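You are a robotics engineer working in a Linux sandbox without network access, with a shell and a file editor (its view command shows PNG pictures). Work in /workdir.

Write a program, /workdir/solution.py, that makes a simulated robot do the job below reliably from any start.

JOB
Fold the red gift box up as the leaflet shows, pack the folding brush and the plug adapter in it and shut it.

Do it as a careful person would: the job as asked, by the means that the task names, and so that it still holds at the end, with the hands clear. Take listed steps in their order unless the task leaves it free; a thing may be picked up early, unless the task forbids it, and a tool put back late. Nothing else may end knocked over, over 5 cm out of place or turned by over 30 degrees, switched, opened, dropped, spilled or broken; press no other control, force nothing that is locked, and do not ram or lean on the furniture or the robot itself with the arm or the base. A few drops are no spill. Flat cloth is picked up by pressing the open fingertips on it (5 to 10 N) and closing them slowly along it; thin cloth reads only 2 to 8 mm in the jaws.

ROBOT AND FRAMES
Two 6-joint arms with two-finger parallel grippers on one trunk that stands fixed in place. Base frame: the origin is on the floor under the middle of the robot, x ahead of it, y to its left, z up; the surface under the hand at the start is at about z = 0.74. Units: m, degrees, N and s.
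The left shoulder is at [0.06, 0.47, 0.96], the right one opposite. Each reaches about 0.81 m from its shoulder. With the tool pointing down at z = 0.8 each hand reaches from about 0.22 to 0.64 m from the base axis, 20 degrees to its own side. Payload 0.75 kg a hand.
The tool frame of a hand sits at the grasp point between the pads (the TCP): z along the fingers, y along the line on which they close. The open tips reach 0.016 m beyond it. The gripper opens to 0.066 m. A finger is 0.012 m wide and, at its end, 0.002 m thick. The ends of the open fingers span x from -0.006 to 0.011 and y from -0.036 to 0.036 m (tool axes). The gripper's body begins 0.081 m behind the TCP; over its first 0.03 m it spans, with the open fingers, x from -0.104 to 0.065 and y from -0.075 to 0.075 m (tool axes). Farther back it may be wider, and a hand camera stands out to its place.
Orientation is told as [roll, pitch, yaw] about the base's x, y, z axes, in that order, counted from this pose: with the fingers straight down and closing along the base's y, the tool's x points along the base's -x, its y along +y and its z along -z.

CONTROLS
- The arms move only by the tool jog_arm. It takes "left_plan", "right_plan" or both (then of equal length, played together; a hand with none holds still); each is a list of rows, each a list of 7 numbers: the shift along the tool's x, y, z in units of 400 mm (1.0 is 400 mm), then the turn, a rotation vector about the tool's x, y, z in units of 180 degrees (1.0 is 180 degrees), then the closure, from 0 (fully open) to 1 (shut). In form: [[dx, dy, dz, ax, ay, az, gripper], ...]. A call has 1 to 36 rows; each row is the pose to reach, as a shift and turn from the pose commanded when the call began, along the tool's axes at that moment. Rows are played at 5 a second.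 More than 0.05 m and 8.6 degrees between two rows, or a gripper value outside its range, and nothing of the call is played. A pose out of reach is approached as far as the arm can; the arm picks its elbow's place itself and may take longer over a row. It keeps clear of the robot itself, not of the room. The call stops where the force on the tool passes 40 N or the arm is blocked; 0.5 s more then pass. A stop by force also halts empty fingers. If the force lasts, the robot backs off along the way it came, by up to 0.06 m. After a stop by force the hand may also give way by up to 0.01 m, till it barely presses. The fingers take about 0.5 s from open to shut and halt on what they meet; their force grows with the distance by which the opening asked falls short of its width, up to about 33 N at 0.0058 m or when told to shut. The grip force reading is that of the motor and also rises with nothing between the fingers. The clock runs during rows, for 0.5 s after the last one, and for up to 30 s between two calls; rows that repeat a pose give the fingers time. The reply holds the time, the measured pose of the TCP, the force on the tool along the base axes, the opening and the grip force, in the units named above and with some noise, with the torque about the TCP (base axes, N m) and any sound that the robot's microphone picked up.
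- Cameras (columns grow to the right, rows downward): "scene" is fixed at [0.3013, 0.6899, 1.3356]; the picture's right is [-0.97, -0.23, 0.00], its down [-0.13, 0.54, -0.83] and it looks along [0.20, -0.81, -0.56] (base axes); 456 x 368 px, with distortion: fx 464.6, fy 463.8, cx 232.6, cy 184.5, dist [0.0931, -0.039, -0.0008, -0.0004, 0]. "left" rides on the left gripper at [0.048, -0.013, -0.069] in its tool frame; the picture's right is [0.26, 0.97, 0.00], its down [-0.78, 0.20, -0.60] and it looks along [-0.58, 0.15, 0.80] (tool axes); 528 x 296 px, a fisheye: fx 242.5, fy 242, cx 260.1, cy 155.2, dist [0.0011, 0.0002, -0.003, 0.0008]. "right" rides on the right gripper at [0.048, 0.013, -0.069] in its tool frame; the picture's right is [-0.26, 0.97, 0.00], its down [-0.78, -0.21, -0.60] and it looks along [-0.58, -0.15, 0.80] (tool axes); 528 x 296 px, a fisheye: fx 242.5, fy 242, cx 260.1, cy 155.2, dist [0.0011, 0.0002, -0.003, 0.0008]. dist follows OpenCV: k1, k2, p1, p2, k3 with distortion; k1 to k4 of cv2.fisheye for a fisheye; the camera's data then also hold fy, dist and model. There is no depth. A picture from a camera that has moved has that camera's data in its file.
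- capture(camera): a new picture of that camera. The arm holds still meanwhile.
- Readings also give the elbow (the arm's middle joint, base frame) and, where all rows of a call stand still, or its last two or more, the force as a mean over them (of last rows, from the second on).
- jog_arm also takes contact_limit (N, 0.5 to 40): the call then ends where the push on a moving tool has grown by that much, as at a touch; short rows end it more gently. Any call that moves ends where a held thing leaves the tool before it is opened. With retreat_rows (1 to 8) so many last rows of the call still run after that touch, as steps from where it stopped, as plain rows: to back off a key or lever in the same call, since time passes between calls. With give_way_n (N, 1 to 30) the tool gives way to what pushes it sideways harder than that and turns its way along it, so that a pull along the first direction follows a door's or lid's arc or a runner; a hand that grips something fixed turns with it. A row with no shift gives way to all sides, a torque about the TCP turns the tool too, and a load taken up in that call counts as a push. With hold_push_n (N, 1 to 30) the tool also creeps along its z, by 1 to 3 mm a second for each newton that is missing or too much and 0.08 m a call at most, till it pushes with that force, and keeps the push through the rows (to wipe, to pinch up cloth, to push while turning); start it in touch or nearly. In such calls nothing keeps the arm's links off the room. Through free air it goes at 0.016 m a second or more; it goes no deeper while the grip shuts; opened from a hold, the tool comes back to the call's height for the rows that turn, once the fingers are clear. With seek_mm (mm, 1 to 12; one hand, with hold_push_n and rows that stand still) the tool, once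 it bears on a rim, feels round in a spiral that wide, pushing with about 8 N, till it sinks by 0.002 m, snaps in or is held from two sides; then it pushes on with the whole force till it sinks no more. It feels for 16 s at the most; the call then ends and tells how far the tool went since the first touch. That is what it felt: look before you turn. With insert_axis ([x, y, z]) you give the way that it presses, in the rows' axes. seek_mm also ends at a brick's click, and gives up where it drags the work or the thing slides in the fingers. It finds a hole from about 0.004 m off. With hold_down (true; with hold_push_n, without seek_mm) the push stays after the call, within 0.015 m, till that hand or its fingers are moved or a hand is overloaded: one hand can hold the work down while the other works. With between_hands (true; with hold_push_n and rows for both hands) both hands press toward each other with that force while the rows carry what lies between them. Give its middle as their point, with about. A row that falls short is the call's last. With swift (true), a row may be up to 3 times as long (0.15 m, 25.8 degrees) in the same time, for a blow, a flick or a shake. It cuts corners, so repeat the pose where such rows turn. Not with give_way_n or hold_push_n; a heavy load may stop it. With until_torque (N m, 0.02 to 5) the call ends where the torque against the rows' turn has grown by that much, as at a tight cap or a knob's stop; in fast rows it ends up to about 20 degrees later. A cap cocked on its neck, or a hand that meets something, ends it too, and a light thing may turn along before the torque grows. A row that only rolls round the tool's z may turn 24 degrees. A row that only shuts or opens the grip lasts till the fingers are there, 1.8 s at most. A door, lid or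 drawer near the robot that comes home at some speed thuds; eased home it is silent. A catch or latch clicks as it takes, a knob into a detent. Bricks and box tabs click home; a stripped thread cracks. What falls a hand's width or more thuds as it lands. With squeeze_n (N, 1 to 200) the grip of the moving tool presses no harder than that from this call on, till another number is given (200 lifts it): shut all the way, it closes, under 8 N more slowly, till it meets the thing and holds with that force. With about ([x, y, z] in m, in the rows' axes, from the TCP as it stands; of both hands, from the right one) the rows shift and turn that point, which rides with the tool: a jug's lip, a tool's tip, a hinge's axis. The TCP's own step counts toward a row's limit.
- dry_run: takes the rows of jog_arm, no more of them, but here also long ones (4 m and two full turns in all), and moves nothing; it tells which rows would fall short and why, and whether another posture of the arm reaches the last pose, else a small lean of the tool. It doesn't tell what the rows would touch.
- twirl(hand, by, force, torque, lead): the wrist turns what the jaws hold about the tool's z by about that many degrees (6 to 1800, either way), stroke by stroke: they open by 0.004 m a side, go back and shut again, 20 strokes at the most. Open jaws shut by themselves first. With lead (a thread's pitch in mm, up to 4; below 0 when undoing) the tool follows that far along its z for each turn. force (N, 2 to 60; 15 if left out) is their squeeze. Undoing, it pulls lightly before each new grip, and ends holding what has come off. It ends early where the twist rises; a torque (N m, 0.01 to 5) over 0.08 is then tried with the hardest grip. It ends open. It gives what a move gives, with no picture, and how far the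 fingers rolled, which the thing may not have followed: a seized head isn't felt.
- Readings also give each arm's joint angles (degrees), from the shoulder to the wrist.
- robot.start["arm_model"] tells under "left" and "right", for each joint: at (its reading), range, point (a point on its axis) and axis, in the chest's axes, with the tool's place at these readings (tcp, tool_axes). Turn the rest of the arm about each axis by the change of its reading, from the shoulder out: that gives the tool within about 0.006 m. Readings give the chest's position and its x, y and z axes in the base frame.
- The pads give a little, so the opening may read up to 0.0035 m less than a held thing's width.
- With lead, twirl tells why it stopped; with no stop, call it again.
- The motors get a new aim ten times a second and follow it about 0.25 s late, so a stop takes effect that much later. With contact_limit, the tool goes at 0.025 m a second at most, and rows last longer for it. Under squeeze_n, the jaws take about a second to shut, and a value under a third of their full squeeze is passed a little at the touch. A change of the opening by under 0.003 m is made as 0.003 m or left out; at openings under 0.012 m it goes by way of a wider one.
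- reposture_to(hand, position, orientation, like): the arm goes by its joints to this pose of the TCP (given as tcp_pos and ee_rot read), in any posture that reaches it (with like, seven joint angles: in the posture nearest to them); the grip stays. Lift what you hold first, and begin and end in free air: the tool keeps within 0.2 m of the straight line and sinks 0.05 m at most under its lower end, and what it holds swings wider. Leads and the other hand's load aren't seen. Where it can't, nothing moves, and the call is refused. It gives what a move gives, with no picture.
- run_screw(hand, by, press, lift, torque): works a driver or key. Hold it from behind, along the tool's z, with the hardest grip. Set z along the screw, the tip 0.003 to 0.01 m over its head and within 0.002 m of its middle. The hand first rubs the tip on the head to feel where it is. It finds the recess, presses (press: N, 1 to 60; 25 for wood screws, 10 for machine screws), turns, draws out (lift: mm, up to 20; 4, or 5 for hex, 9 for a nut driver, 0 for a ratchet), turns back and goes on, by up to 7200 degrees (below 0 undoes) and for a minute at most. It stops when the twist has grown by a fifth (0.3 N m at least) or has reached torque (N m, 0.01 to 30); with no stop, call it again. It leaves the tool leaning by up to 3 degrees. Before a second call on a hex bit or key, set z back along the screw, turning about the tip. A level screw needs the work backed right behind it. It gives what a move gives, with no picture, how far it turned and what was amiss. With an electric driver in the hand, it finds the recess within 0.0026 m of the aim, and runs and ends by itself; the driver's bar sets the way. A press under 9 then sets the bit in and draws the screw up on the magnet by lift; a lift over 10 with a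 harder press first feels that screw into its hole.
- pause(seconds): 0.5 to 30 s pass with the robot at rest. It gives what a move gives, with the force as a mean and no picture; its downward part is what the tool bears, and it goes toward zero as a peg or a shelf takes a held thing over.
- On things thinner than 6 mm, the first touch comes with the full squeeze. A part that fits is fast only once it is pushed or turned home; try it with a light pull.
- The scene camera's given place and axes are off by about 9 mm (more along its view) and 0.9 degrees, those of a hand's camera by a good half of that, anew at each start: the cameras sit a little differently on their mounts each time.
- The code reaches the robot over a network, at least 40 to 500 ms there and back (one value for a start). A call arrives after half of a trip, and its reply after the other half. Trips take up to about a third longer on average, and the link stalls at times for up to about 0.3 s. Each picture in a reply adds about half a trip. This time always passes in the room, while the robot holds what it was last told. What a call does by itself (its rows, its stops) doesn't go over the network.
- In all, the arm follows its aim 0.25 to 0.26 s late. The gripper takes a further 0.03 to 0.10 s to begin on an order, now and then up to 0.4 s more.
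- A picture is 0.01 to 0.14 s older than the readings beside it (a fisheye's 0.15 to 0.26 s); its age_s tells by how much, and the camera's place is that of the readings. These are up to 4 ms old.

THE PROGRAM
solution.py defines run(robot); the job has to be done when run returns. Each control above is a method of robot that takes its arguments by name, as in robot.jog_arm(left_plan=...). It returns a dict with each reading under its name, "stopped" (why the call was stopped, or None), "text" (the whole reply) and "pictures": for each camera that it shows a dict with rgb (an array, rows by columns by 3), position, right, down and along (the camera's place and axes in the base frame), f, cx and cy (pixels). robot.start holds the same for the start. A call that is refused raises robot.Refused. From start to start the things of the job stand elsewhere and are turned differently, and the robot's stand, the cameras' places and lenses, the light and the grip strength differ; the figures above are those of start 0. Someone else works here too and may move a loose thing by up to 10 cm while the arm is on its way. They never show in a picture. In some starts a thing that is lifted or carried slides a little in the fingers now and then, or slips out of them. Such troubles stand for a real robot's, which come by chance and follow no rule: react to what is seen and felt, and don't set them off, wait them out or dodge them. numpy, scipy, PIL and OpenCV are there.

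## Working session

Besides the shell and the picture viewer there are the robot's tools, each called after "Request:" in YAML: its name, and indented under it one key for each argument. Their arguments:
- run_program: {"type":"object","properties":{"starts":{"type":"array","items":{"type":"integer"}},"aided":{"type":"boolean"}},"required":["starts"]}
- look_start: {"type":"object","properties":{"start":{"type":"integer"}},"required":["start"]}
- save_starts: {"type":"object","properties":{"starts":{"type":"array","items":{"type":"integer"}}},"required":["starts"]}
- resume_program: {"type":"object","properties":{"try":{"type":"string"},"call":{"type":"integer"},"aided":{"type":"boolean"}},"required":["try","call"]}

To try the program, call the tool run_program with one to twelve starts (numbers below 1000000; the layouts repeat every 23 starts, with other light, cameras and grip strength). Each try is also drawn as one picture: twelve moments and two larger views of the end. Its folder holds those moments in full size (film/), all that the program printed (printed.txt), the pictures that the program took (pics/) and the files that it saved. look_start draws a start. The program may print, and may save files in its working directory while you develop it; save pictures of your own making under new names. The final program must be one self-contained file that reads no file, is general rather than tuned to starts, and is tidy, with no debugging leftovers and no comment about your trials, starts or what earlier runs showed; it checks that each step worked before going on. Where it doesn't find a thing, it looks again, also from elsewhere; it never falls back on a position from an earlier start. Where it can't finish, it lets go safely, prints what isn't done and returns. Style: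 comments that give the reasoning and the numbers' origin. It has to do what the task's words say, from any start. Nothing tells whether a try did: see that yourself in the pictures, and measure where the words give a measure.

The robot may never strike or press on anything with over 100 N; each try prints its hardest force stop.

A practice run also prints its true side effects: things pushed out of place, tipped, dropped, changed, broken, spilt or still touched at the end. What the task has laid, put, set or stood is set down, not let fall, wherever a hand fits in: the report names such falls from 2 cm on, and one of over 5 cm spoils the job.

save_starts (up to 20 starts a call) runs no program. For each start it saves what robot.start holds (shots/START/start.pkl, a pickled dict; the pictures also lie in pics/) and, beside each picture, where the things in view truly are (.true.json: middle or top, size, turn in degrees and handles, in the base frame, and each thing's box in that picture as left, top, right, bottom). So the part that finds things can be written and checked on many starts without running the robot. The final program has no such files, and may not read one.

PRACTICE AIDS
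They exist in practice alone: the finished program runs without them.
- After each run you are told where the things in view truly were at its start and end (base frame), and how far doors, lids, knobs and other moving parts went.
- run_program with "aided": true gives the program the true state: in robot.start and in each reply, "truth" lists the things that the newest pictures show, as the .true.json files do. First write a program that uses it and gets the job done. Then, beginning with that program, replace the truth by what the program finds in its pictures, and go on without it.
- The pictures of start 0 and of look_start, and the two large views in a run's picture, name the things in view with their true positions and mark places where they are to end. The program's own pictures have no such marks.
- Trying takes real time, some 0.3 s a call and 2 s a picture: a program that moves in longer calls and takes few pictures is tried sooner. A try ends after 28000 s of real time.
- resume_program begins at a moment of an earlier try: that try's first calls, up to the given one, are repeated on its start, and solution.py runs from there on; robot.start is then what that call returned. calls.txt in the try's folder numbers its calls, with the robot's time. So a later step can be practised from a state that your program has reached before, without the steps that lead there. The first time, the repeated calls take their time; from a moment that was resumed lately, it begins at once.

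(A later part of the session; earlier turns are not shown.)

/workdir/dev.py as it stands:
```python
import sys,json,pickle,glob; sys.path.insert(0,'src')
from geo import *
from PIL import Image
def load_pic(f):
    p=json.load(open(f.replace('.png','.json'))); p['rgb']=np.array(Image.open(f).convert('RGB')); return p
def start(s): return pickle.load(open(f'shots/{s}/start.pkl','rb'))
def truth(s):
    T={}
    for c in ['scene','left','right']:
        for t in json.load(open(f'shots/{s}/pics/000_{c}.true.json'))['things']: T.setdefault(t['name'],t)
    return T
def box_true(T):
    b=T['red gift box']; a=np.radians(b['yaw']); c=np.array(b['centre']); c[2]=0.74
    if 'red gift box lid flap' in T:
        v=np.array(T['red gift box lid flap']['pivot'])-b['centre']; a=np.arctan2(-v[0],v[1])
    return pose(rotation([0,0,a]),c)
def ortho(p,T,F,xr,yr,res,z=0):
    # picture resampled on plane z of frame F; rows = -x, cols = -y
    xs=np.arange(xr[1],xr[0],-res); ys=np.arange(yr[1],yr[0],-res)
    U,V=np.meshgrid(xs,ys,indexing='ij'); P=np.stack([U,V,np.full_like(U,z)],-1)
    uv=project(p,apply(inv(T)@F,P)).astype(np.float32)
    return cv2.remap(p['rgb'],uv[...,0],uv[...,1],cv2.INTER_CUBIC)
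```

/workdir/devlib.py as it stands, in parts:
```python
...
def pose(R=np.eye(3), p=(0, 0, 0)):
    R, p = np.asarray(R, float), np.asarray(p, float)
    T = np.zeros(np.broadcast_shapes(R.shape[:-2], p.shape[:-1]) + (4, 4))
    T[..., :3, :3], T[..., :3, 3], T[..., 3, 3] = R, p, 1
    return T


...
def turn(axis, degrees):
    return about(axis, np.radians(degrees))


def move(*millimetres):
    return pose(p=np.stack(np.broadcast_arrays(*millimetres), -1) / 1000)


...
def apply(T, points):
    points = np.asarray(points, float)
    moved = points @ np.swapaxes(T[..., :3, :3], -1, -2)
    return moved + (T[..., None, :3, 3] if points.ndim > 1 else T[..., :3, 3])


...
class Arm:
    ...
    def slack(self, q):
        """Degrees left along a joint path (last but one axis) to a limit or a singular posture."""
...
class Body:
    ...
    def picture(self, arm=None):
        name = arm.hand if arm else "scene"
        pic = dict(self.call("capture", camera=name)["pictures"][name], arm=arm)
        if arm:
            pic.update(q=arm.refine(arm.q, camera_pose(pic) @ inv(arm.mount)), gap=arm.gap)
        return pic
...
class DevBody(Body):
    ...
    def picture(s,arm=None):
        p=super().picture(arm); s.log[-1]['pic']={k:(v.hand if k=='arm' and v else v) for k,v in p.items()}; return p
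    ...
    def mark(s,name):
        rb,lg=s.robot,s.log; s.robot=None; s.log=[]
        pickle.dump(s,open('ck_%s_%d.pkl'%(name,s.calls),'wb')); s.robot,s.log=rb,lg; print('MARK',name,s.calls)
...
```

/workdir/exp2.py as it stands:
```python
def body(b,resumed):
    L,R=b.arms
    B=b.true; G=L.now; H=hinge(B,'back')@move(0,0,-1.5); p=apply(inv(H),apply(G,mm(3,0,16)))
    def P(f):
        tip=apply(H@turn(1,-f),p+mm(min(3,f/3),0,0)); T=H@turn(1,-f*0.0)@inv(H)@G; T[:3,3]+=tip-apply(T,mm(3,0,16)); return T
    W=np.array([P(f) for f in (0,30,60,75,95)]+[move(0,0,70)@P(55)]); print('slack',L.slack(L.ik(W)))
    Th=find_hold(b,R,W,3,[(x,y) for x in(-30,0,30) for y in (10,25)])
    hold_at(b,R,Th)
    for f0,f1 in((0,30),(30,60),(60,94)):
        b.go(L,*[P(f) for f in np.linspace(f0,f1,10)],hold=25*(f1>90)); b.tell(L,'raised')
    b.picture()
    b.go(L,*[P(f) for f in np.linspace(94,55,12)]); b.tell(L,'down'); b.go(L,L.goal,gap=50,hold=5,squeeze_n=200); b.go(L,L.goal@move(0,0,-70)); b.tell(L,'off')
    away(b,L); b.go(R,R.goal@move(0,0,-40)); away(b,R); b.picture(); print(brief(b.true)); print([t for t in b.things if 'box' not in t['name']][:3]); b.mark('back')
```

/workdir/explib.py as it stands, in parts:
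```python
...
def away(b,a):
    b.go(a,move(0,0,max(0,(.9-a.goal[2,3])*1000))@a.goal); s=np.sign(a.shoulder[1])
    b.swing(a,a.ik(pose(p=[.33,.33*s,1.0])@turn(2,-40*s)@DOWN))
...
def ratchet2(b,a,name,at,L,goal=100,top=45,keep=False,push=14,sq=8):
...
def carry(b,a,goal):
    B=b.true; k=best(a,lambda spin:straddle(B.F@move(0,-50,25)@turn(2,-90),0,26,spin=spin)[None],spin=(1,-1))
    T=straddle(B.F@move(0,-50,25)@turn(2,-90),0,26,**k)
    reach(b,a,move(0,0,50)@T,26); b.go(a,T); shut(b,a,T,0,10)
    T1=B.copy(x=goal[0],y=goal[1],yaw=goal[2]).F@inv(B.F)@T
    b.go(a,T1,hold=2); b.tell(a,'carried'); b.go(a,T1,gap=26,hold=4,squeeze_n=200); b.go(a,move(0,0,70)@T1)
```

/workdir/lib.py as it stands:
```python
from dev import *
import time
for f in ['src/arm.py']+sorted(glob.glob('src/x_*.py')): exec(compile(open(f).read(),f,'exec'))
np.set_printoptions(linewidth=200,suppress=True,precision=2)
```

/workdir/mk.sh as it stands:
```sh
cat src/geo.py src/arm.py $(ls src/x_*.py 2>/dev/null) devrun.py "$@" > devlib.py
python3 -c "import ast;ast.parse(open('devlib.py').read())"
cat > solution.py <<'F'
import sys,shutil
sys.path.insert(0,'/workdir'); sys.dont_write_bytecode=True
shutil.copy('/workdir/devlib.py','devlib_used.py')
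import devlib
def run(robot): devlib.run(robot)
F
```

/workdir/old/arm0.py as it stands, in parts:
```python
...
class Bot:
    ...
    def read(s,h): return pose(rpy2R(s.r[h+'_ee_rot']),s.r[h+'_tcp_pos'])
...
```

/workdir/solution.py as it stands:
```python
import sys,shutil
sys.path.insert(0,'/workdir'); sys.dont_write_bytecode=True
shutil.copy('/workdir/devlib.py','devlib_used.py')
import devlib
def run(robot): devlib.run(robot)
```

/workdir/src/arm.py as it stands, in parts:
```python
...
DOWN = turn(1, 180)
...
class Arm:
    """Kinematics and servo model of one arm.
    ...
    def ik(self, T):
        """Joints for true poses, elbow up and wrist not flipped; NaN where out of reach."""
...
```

```bash
cd /workdir; cp runs/043_start8/ck_wingR_379.pkl resume.pkl; python3 - <<'E'
s=open('exp2.py').read()
s=s.replace("    L,R=b.arms\n","    L,R=b.arms\n    away(b,L); carry(b,R,(.33,-.06,8)); away(b,R); b.picture()\n    k=ratchet2(b,L,'flap',(0,246.6),48.4,keep=True); b.mark('flap')\n")
open('exp2.py','w').write(s)
E
sh mk.sh explib.py exp2.py
```

```text
(no output)
```

Request:
resume_program:
  try: "043_start8"
  call: 379
  aided: true

```text
start 8: the program ran to its end; ended at 1000 s after 50 calls; force stops 0; side effects: none; picture: runs/046_start8/film.png
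truly, at the start (base frame, m): red gift box middle [0.355, -0.144, 0.741], turned 2.0 degrees; folding brush middle [0.575, -0.019, 0.75], turned 47.0 degrees; red gift box inside top [0.355, -0.142, 0.743], turned 2.0 degrees; plug adapter middle [0.59, -0.214, 0.751], turned -128.0 degrees; red gift box lid middle [0.348, 0.041, 0.741], turned to -0.0 degrees (shut 90.0, open 0.0); red gift box back wall middle [0.352, -0.049, 0.741], turned to -0.0 degrees (shut 90.0, open 0.0); red gift box lid flap middle [0.344, 0.126, 0.741], turned to -0.0 degrees (shut 90.0, open 0.0); red gift box right lid wing middle [0.456, 0.049, 0.741], turned to 0.0 degrees (shut 90.0, open 0.0); red gift box left lid wing middle [0.24, 0.04, 0.741], turned to 0.0 degrees (shut 90.0, open 0.0); red gift box right back ear middle [0.472, -0.047, 0.741], turned to 0.0 degrees (shut 90.0, open 0.0); red gift box left back ear middle [0.232, -0.056, 0.741], turned to 0.0 degrees (shut 90.0, open 0.0); short finger middle [0.465, 0.195, 0.76], turned -90.0 degrees; red gift box inner wall middle [0.362, -0.302, 0.741], turned to -0.0 degrees (shut 90.0, open 0.0); red gift box wall top middle [0.361, -0.271, 0.741], turned to -0.0 degrees (shut 90.0, open 0.0); red gift box front wall middle [0.359, -0.239, 0.741], turned to -0.0 degrees (shut 90.0, open 0.0); red gift box right side middle [0.475, -0.139, 0.741], turned to -0.0 degrees (shut 90.0, open 0.0)
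truly, at the end (base frame, m): red gift box middle [0.335, -0.057, 0.741], turned 8.0 degrees; folding brush middle [0.577, -0.019, 0.75], turned 49.0 degrees; red gift box inside top [0.335, -0.055, 0.743], turned 8.0 degrees; plug adapter middle [0.59, -0.214, 0.751], turned -128.0 degrees; red gift box lid flap middle [0.305, 0.153, 0.883], turned to 19.1 degrees (shut 90.0, open 0.0); long finger middle [0.465, 0.245, 0.766], turned -90.0 degrees; red gift box wall top middle [0.344, -0.119, 0.799], turned to 81.2 degrees (shut 90.0, open 0.0); red gift box right lid wing middle [0.413, 0.102, 0.835], turned to 53.7 degrees (shut 90.0, open 0.0); red gift box lid middle [0.313, 0.097, 0.821], turned to 0.3 degrees (shut 90.0, open 0.0); short finger middle [0.465, 0.195, 0.76], turned -90.0 degrees; red gift box front wall middle [0.344, -0.123, 0.77], turned to 89.6 degrees (shut 90.0, open 0.0); red gift box inner wall middle [0.343, -0.116, 0.771], turned to 98.0 degrees (shut 90.0, open 0.0); short finger middle [0.515, 0.245, 0.76], turned -90.0 degrees; red gift box left lid wing middle [0.216, 0.074, 0.835], turned to 53.2 degrees (shut 90.0, open 0.0); long finger middle [0.515, 0.195, 0.766], turned -90.0 degrees; short finger middle [0.565, 0.245, 0.76], turned -90.0 degrees
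truly, parts that move: red gift box lid turns from 90 (shut) to 0 (open) degrees: -0 at the start, -0.1 to 10 on the way, 0.3 at the end; red gift box back wall turns from 90 (shut) to 0 (open) degrees: -0 at the start, -0.2 to 90.4 on the way, 41.8 at the end; red gift box lid flap turns from 90 (shut) to 0 (open) degrees: -0 at the start, -5.5 to 85 on the way, 19.1 at the end; red gift box right lid wing turns from 90 (shut) to 0 (open) degrees: 0 at the start, 0 to 94.5 on the way, 53.7 at the end; red gift box left lid wing turns from 90 (shut) to 0 (open) degrees: 0 at the start, 0 to 94.9 on the way, 53.2 at the end; red gift box right back ear turns from 90 (shut) to 0 (open) degrees: 0 at the start, 0 to 89.9 on the way, 88.4 at the end; red gift box left back ear turns from 90 (shut) to 0 (open) degrees: 0 at the start, 0 to 89.9 on the way, 88 at the end; red gift box inner wall turns from 90 (shut) to 0 (open) degrees: -0 at the start, -0 to 99.4 on the way, 98 at the end
nner~98 flap=27 wingR=54 wingL=53
405 grip l tip [  1.5 265.8   3.5] off [-0.2  3.1 -0.2] 0.7 F [-3.8  8.1 20.1] gap 46.8 (0.3335 -0.0552 7.8) front~90 rim~81 inner~98 flap=27 wingR=54 wingL=53
406 rolled l tip [  1.2 257.3  18.8] off [-0.4 -0.1 -1.2] 0.8 F [-5.7 11.8 24.1] gap 41.3 (0.3338 -0.0554 7.9) front~90 rim~81 inner~98 flap=76 wingR=54 wingL=53
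408 back l tip [  1.2 276.1   3.6] off [-0.1 -0.7 -0.1] 0.3 F [ 2.3 -4.4  1.4] gap 66.0 (0.3339 -0.0581 7.7) front~90 rim~81 inner~98 flap=42 wingR=54 wingL=53
411 grip l tip [  0.9 248.    3.4] off [ 0.5 -5.8 -0.2] 0.7 F [ 0.6 -2.5 10.3] gap 2.9 (0.3351 -0.0582 7.8) front~90 rim~81 inner~98 flap=85 wingR=54 wingL=53
MARK flap 411
slack 19.97553166624966
holds [(29, 14, 56, (-30, 10), 25, -130, 180), (29, 14, 56, (0, 25), 25, -90, 180), (28, 13, 56, (30, 25), 25, -70, 180), (28, 13, 56, (0, 10), 25, -90, 180), (28, 13, 56, (30, 10), 25, -70, 180), (27, 12, 52, (-30, 10), 25, -110, 90)]
416 hold r tip [-32.   11.4   4.7] off [-0.6 -0.5  0.5] 0.2 F [-4.6 -6.2 14.7] gap 9.6 (0.3350 -0.0579 7.8) front=90 rim=81 inner=98 flap=85 wingR=54 wingL=53
417 raised l tip [  0.8 221.9  93.8] off [-1.2 -1.9 -1.6] 0.4 F [-0.3 -1.9 -6.3] gap 2.4 (0.3350 -0.0567 8.0) front=90 rim=81 inner=98 back=23 lid=10 flap=55 wingR=54 wingL=53
418 raised l tip [  0.2 155.6 159.4] off [-1.4  0.6 -2.9] 0.4 F [-3.   5.8 -3.5] gap 2.4 (0.3352 -0.0560 8.2) front=90 rim=81 inner=98 back=54 lid=9 flap=28 wingR=54 wingL=53
419 raised l tip [ -0.1  50.6 182.4] off [-0.8  1.1 -3.1] 0.4 F [-4.5 11.1 -3.6] gap 2.4 (0.3354 -0.0558 8.1) front=90 rim=81 inner=98 back=90 lid=7 flap=-6 wingR=54 wingL=53
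421 down l tip [  0.7 166.9 153.2] off [-0.7 -1.5 -0.6] 0.3 F [ 4.1 -8.2 -2.3] gap 2.4 (0.3354 -0.0557 8.1) front=90 rim=81 inner=98 back=54 lid=3 flap=31 wingR=54 wingL=53
423 off l tip [  1.4 169.1 223.3] off [ 0.5  0.4 -0.4] 0.2 F [-0.9  0.2 -4.3] gap 49.7 (0.3355 -0.0556 8.1) front=90 rim=81 inner=98 back=42 flap=19 wingR=54 wingL=53
(0.3349 -0.0566 7.9) front=90 rim=81 inner=98 back~42 flap=19 wingR=54 wingL=53
[{'name': 'folding brush', 'centre': [0.577, -0.019, 0.75], 'size': [0.096, 0.041, 0.02], 'yaw': 49.0, 'tilt': 0, 'foot_top_z': [0.74, 0.76]}, {'name': 'plug adapter', 'centre': [0.59, -0.214, 0.751], 'size': [0.038, 0.064, 0.022], 'yaw': -128.0, 'tilt': 0, 'foot_top_z': [0.74, 0.762]}, {'name': 'long finger', 'centre': [0.465, 0.245, 0.766], 'size': [0.014, 0.014, 0.044], 'yaw': -90.0, 'tilt': 0, 'foot_top_z': [0.744, 0.788]}]
MARK back 429
```

```bash
cd /workdir; cat > t.py <<'E'
from lib import *
import itertools
def grasp(c,yaw,lean,roll,spin,gap):
    # item frame x = long axis
    return pose(p=[c[0],c[1],TABLE])@turn(2,yaw)@move(0,0,8)@turn(1,lean)@turn(0,roll)@turn(2,spin)@DOWN@move(-3,0,-12)
for s in range(23):
    st=start(s); T=truth(s); arms=[Arm(h,st) for h in('left','right')]; row=''
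    for n,dy in(('folding brush',0),('plug adapter',90)):
        if n not in T: row+=' '+n+' unseen'; continue
        t=T[n]; out=[]
        for a in arms:
            for lean,roll,spin in itertools.product(range(-55,56,5),(-12,-6,0,6,12),(0,180)):
                G=grasp(t['centre'],t['yaw']+dy,lean,roll,spin,60)
                if apply(G,HULL/1000)[:,2].min()<TABLE+.012: continue
                sl=a.slack(a.ik(np.array([G,move(0,0,40)@G@move(0,0,-20)])))
                if sl>8: out.append((abs(lean)+2*abs(roll),a.hand[0],lean,roll,spin,int(sl)))
        row+='  %s (%.2f %.2f) %s'%(n[:4],*t['centre'][:2],sorted(out)[:1])
    print(s,row)
E
python3 t.py
```

```text
0   fold (0.60 0.07) [(30, 'l', 30, 0, 0, 14)]  plug (0.50 -0.22) [(0, 'r', 0, 0, 0, 48)]
1   fold (0.57 -0.18) [(0, 'r', 0, 0, 0, 8)]  plug (0.66 0.16) []
2   fold (0.57 -0.03) [(25, 'r', 25, 0, 0, 8)]  plug (0.56 -0.26) [(0, 'r', 0, 0, 0, 35)]
3   fold (0.62 0.12) [(37, 'l', 25, -6, 0, 8)]  plug (0.58 -0.16) [(5, 'r', 5, 0, 0, 8)]
4   fold (0.50 0.20) [(0, 'l', 0, 0, 0, 44)]  plug (0.57 -0.07) []
5   fold (0.68 0.15) []  plug (0.60 -0.17) [(10, 'r', -10, 0, 0, 13)]
6   fold (0.65 0.10) [(35, 'l', 35, 0, 180, 9)]  plug (0.62 -0.13) [(37, 'r', -25, -6, 0, 10)]
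7   fold (0.48 -0.12) [(0, 'r', 0, 0, 0, 34)]  plug (0.58 -0.07) [(20, 'r', 20, 0, 180, 11)]
8   fold (0.57 -0.02) [(30, 'r', -30, 0, 0, 9)]  plug (0.59 -0.21) [(0, 'r', 0, 0, 0, 8)]
9   fold (0.61 0.05) []  plug (0.55 -0.16) [(0, 'r', 0, 0, 0, 16)]
10   fold (0.58 0.06) [(30, 'l', 30, 0, 0, 13)]  plug (0.61 -0.23) [(12, 'r', 0, 6, 0, 19)]
11   fold (0.58 0.05) [(25, 'l', -25, 0, 0, 9)]  plug (0.58 -0.21) [(0, 'r', 0, 0, 0, 13)]
12   fold (0.56 0.02) [(30, 'l', -30, 0, 0, 12)]  plug (0.51 -0.11) [(0, 'r', 0, 0, 0, 18)]
13   fold (0.61 -0.18) [(24, 'r', 0, 12, 0, 16)]  plug (0.58 -0.07) [(35, 'r', 35, 0, 0, 9)]
14   fold (0.58 -0.01) [(40, 'r', 40, 0, 0, 9)]  plug (0.65 -0.22) []
15   fold (0.60 0.09) [(25, 'l', 25, 0, 0, 15)]  plug (0.63 -0.05) []
16   fold (0.60 0.09) [(49, 'l', -25, -12, 0, 9)]  plug (0.55 -0.19) [(0, 'r', 0, 0, 0, 25)]
17   fold (0.62 0.16) []  plug (0.62 -0.15) [(25, 'r', -25, 0, 0, 8)]
18   fold (0.55 0.03) [(40, 'r', -40, 0, 0, 11)]  plug (0.57 -0.08) [(39, 'r', -15, 12, 0, 8)]
19   fold (0.59 0.05) [(54, 'l', -30, -12, 0, 9)]  plug (0.69 -0.24) [(64, 'r', 40, 12, 180, 8)]
20   fold (0.59 0.16) [(15, 'l', -15, 0, 0, 10)]  plug (0.56 -0.08) [(15, 'r', -15, 0, 0, 8)]
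21   fold (0.58 -0.12) [(15, 'r', 15, 0, 0, 17)]  plug (0.54 -0.23) [(0, 'r', 0, 0, 0, 37)]
22   fold (0.66 0.15) []  plug (0.62 -0.17) [(24, 'r', 0, 12, 0, 10)]
```

```bash
cd /workdir; ls; cat src/geo.py src/arm.py
```

```text
cal1.pkl
cal5.pkl
cal6.pkl
dev.py
devlib.py
devrun.py
exp2.py
exp3.py
explib.py
lib.py
mk.sh
mont.py
old
pics
resume.pkl
runs
shots
solution.py
src
start0
t.py
v
import cv2
import numpy as np
from scipy.optimize import least_squares
from scipy.spatial.transform import Rotation

# ---------------------------------------------------------------- geometry
# Poses are 4x4 matrices in metres; most helpers also take stacks of them.

X, Y, Z = np.eye(3)
TABLE = 0.74


def mm(*values):
    return np.array(values, float) / 1000


def unit(v):
    return np.asarray(v, float) / np.linalg.norm(v, axis=-1, keepdims=True)


def pose(R=np.eye(3), p=(0, 0, 0)):
    R, p = np.asarray(R, float), np.asarray(p, float)
    T = np.zeros(np.broadcast_shapes(R.shape[:-2], p.shape[:-1]) + (4, 4))
    T[..., :3, :3], T[..., :3, 3], T[..., 3, 3] = R, p, 1
    return T


def rotation(v):
    return cv2.Rodrigues(np.asarray(v, float))[0]


def rotvec(R):
    return Rotation.from_matrix(R).as_rotvec()


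def about(axis, radians):
    """Turn about coordinate axis 0, 1 or 2."""
    c, s = np.cos(radians), np.sin(radians)
    i, j = (axis + 1) % 3, (axis + 2) % 3
    T = np.zeros(np.shape(c) + (4, 4))
    T[..., axis, axis] = T[..., 3, 3] = 1
    T[..., i, i], T[..., j, j], T[..., j, i], T[..., i, j] = c, c, s, -s
    return T


def turn(axis, degrees):
    return about(axis, np.radians(degrees))


def move(*millimetres):
    return pose(p=np.stack(np.broadcast_arrays(*millimetres), -1) / 1000)


def twist(v):
    return pose(rotation(v[:3]), v[3:6])


def inv(T):
    Rt = np.swapaxes(T[..., :3, :3], -1, -2)
    return pose(Rt, -(Rt @ T[..., :3, 3:])[..., 0])


def apply(T, points):
    points = np.asarray(points, float)
    moved = points @ np.swapaxes(T[..., :3, :3], -1, -2)
    return moved + (T[..., None, :3, 3] if points.ndim > 1 else T[..., :3, 3])


def between(A, B, t):
    R = A[:3, :3] @ rotation(t * rotvec(A[:3, :3].T @ B[:3, :3]))
    return pose(R, A[:3, 3] + t * (B[:3, 3] - A[:3, 3]))


def apart(A, B):
    """Distance (m) and angle (degrees) between two poses."""
    cos = (np.sum(A[:3, :3] * B[:3, :3]) - 1) / 2
    return np.linalg.norm(B[:3, 3] - A[:3, 3]), np.degrees(np.arccos(np.clip(cos, -1, 1)))


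def polyline(poses, step, degrees):
    """The poses, with straight pieces filled in between them."""
    out = [poses[0]]
    for A, B in zip(poses, poses[1:]):
        d, a = apart(A, B)
        n = int(max(1, np.ceil(d / step), np.ceil(a / degrees)))
        out += [between(A, B, k / n) for k in range(1, n + 1)]
    return np.array(out)


def wrap(degrees):
    return (degrees + 180) % 360 - 180


def camera_pose(pic):
    u, _, vt = np.linalg.svd(np.array([pic["right"], pic["down"], pic["along"]], float).T)
    return pose(u @ vt, pic["position"])


def project(pic, points):
    """Pixels of points given in the camera's frame."""
    k = pic["dist"]
    x, y, z = np.moveaxis(np.asarray(points, float), -1, 0)
    if pic["model"] == "fisheye":
        r = np.hypot(x, y) + 1e-12
        t = np.minimum(np.arctan2(r, z), 1.7)
        d = t * np.polyval([k[3], k[2], k[1], k[0], 1], t * t) / r
        u, v = x * d, y * d
    else:
        x, y = x / np.maximum(z, 1e-3), y / np.maximum(z, 1e-3)
        r2 = np.minimum(x * x + y * y, 1.5)
        d = np.polyval([k[4], k[1], k[0], 1], r2)
        u = x * d + 2 * k[2] * x * y + k[3] * (r2 + 2 * x * x)
        v = y * d + k[2] * (r2 + 2 * y * y) + 2 * k[3] * x * y
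    return np.stack([pic["f"] * u + pic["cx"], pic["fy"] * v + pic["cy"]], -1)


def sample(image, uv):
    uv = uv.astype(np.float32)
    return cv2.remap(image, uv[..., 0], uv[..., 1], cv2.INTER_LINEAR, borderMode=cv2.BORDER_REPLICATE)


# -------------------------------------------------------------------- arms

class Trouble(Exception):
    """A step did not go as planned."""


DOWN = turn(1, 180)
LINKS = 0.3059, 0.3, 0.2          # upper arm, forearm, wrist to TCP (arm_model)
KINK = np.radians(11.31)          # the upper arm's bend: its angle less the shoulder's reading
LIMITS = np.radians([[-175, -92.7, -9.3, -175, -105, -175], [175, 81.3, 166.7, 175, 126, 175]])
STIFFNESS = np.degrees([0.9, 4.6, 4.0, 0.6, 0.65, 0.18])  # N m / rad, from pressing on the table
JOINTS = [0, 1, 3, 4, 5, 6]       # of the seven readings; the third never moves


class Arm:
    """Kinematics and servo model of one arm.

    `err` holds what the readings don't know: the base's turn and shift (6), the joints'
    zero errors (6) and the camera's mount (6). Poses that include it are called true.
    """

    def __init__(self, hand, start):
        self.hand = hand
        self.mirror = np.array([-1, 1, 1, -1, 1, -1]) if hand == "left" else np.ones(6)
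        self.kink = np.array([0, KINK, -KINK, 0, 0, 0])
        self.shoulder = np.add(start["arm_model"][hand]["point"][1], start["chest position"])
        self.err = np.zeros(18)
        self.update(start)
        self.mount = inv(self.read) @ camera_pose(start["pictures"][hand])
        self.command = self.read      # the pose last commanded
        self.aim = self.q             # the joints that command is to give
        self.sense = np.zeros(6)      # the way each joint last moved
        self.closure = 0.0

    def update(self, reply):
        R = Rotation.from_euler("xyz", reply[self.hand + "_ee_rot"], degrees=True).as_matrix()
        self.read = pose(R, reply[self.hand + "_tcp_pos"]) @ DOWN
        q = np.radians(reply[self.hand + "_joint angles"])[JOINTS] * self.mirror + self.kink
        self.q = self.refine(q, self.read)
        self.gap = 1000 * reply[self.hand + "_finger_gap"]
        self.force = np.array(reply.get(self.hand + "_mean force", reply[self.hand + "_force"]))

    def chain(self, q, err):
        """Frames after each joint, and the tool's."""
        q = np.asarray(q) + err[6:12]
        T, frames = pose(p=self.shoulder) @ twist(err), []
        for i, (axis, length) in enumerate(zip((2, 1, 1, 2, 1, 2), (0, 0, LINKS[0], LINKS[1], 0, 0))):
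            T = T @ pose(p=length * Z) @ about(axis, q[..., i])
            frames.append(T)
        return frames + [T @ pose(p=LINKS[2] * Z)]

    def fk(self, q, err=None):
        return self.chain(q, self.err if err is None else err)[-1]

    def nominal(self, q):
        return self.fk(q, np.zeros(18))

    def axes(self, q):
        """Origins and axes of the joints, and the tool's pose."""
        frames = self.chain(q, np.zeros(18))
        axes = [T[:3, k] for T, k in zip(frames, (2, 1, 1, 2, 1, 2))]
        return np.array(frames)[:6, :3, 3], np.array(axes), frames[-1]

    def refine(self, q, read):
        """The joint readings are rounded to 0.1 degrees; the pose reading is finer."""
        at, axes, T = self.axes(q)
        J = np.vstack([np.cross(axes, T[:3, 3] - at).T, 0.1 * axes.T])
        e = np.r_[read[:3, 3] - T[:3, 3], 0.1 * rotvec(read[:3, :3] @ T[:3, :3].T)]
        return q + np.linalg.solve(J.T @ J + 1e-4 * np.eye(6), J.T @ e)

    def ik(self, T):
        """Joints for true poses, elbow up and wrist not flipped; NaN where out of reach."""
        T = inv(pose(p=self.shoulder) @ twist(self.err)) @ T
        x, y, z = np.moveaxis(T[..., :3, 3] - LINKS[2] * T[..., :3, 2], -1, 0)
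        a, b = LINKS[:2]
        cos = (x * x + y * y + z * z - a * a - b * b) / (2 * a * b)
        bend = np.arccos(np.where(np.abs(cos) < 1, cos, np.nan))
        waist = np.arctan2(y, x)
        lift = np.arctan2(np.hypot(x, y), z) - np.arctan2(b * np.sin(bend), a + b * np.cos(bend))
        M = about(1, -lift - bend) @ about(2, -waist) @ T
        wrist = [np.arctan2(M[..., 1, 2], M[..., 0, 2]), np.arccos(np.clip(M[..., 2, 2], -1, 1)),
                 np.arctan2(M[..., 2, 1], -M[..., 2, 0])]
        return np.stack([waist, lift, bend] + wrist, -1) - self.err[6:12]

    def slack(self, q):
        """Degrees left along a joint path (last but one axis) to a limit or a singular posture."""
        room = np.degrees(np.minimum(q - LIMITS[0], LIMITS[1] - q))
        room[..., 1] *= 2         # a degree at the shoulder is worth more than one at the wrist
        room[..., 2] = np.minimum(room[..., 2], np.degrees(q[..., 2]) - 15)
        room[..., 4] = np.minimum(room[..., 4], np.degrees(q[..., 4]) - 8)
        jump = np.abs(np.diff(q, axis=-2)).max((-1, -2), initial=0) > 2.2
        return np.where(jump, -99, np.nan_to_num(room, nan=-99).min((-1, -2)))

    @property
    def now(self):
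        return self.fk(self.q)

    @property
    def goal(self):
        return self.fk(self.aim)

    def camera(self, q, err=None):
        err = self.err if err is None else err
        return self.fk(q, err) @ self.mount @ twist(err[12:])

    def lead(self, q, push):
        """The command that brings the soft joints to q and has them push with that force (N).

        Each joint sags under the links' weight and trails its command by a friction band;
        masses and bands were fitted to free moves.
        """
        at, axes, T = self.axes(q)
        weight = np.zeros(6)
        for mass, centre, n in ((0.8, (at[1] + at[2]) / 2, 2), (0.75, (at[2] + at[4]) / 2, 4),
                                (0.75, apply(T, mm(-15, 0, -120)), 6), (0.1, apply(T, mm(0, 0, -148)), 5)):
            weight[:n] += np.sum(axes[:n] * np.cross(centre - at[:n], -9.81 * mass * Z), 1)
        sag = np.radians([0, 0.158, 0.18, 0.65, 0.45, 0]) * weight
        band = np.radians([0.26, 0.13 + 0.08 * abs(weight[1]), 0.45, 0.12, 0.09, 0.22])
        self.sense = np.clip(self.sense + (q - self.aim) / np.radians(0.08), -1, 1)
        self.aim = q
        return q - sag + self.sense * band + np.cross(axes, T[:3, 3] - at) @ push / STIFFNESS


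def closure_for(gap):
    return float(np.clip(1 - gap / 66, 0, 1))


class Body:
    """Plays paths of true poses on the robot and takes pictures."""

    def __init__(self, robot):
        self.robot = robot
        self.arms = [Arm(hand, robot.start) for hand in ("left", "right")]
        self.reply = robot.start

    def call(self, control, **arguments):
        try:
            reply = getattr(self.robot, control)(**arguments)
        except self.robot.Refused as refusal:
            raise Trouble(f"{control} was refused: {refusal}")
        if "left_tcp_pos" in reply:
            self.reply = reply
            for arm in self.arms:
                arm.update(reply)
        return reply

    def sync(self, arm, q):
        """Go to joints q close by. Rows are relative to the last command; this makes it known exactly."""
        q = arm.lead(q, np.zeros(3))
        T = arm.nominal(q)
        like = np.zeros(7)
        like[JOINTS] = np.degrees((q - arm.kink) * arm.mirror)
        angles = Rotation.from_matrix((T @ DOWN)[:3, :3]).as_euler("xyz", degrees=True)
        self.call("reposture_to", hand=arm.hand, position=T[:3, 3].tolist(), orientation=angles.tolist(),
                  like=like.tolist())
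        arm.command = T

    def play(self, arm, joints, gap=None, push=0.0, hold=0, **options):
        """Follow a joint path. gap (mm) and push (N, down or a vector) may change evenly: (from, to)."""
        n = len(joints)
        gaps = 66 * (1 - arm.closure) if gap is None else gap
        gaps = np.linspace(*gaps, n + 1)[1:] if isinstance(gaps, tuple) else np.broadcast_to(gaps, n)
        push = -push * Z if np.isscalar(push) else push
        rows = [(arm.command, None)]
        for q, width in zip(joints, gaps):
            steps = polyline([rows[-1][0], arm.nominal(arm.lead(q, push))], 0.048, 8.3)
            rows += [(T, closure_for(width)) for T in steps[1:]]
        rows = rows[1:] + rows[-1:] * hold
        for i in range(0, len(rows), 36):
            plan = []
            for T, closure in rows[i:i + 36]:
                D = inv(arm.command) @ T
                plan.append(np.r_[D[:3, 3] / 0.4, rotvec(D[:3, :3]) / np.pi, closure].tolist())
            reply = self.call("jog_arm", **{arm.hand + "_plan": plan}, **options)
            arm.command, arm.closure = T, closure
            if reply["stopped"] or "out of reach" in reply["text"]:
                arm.command, arm.aim = arm.read, arm.q
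                raise Trouble(f"the {arm.hand} arm was stopped: {reply['stopped']}")

    def go(self, arm, *poses, step=0.015, degrees=5, **how):
        """Follow straight pieces through true poses."""
        joints = arm.ik(polyline([arm.goal, *poses], step, degrees))
        if arm.slack(joints) < -4:
            raise Trouble(f"the {arm.hand} arm cannot follow its path")
        self.play(arm, joints[1:], **how)

    def swing(self, arm, q, **how):
        """Go to q along a straight line in joint space."""
        dense = np.linspace(arm.aim, q, int(np.abs(q - arm.aim).max() / 0.015) + 2)
        poses, keep = arm.fk(dense), [0]
        for i in range(1, len(dense)):
            d, a = apart(poses[keep[-1]], poses[i])
            if d > 0.03 or a > 6.5:
                keep.append(i)
        self.play(arm, np.vstack([dense[keep[1:]], q]), **how)

    def wait(self, seconds):
        self.call("pause", seconds=seconds)

    def picture(self, arm=None):
        name = arm.hand if arm else "scene"
        pic = dict(self.call("capture", camera=name)["pictures"][name], arm=arm)
        if arm:
            pic.update(q=arm.refine(arm.q, camera_pose(pic) @ inv(arm.mount)), gap=arm.gap)
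        return pic
```

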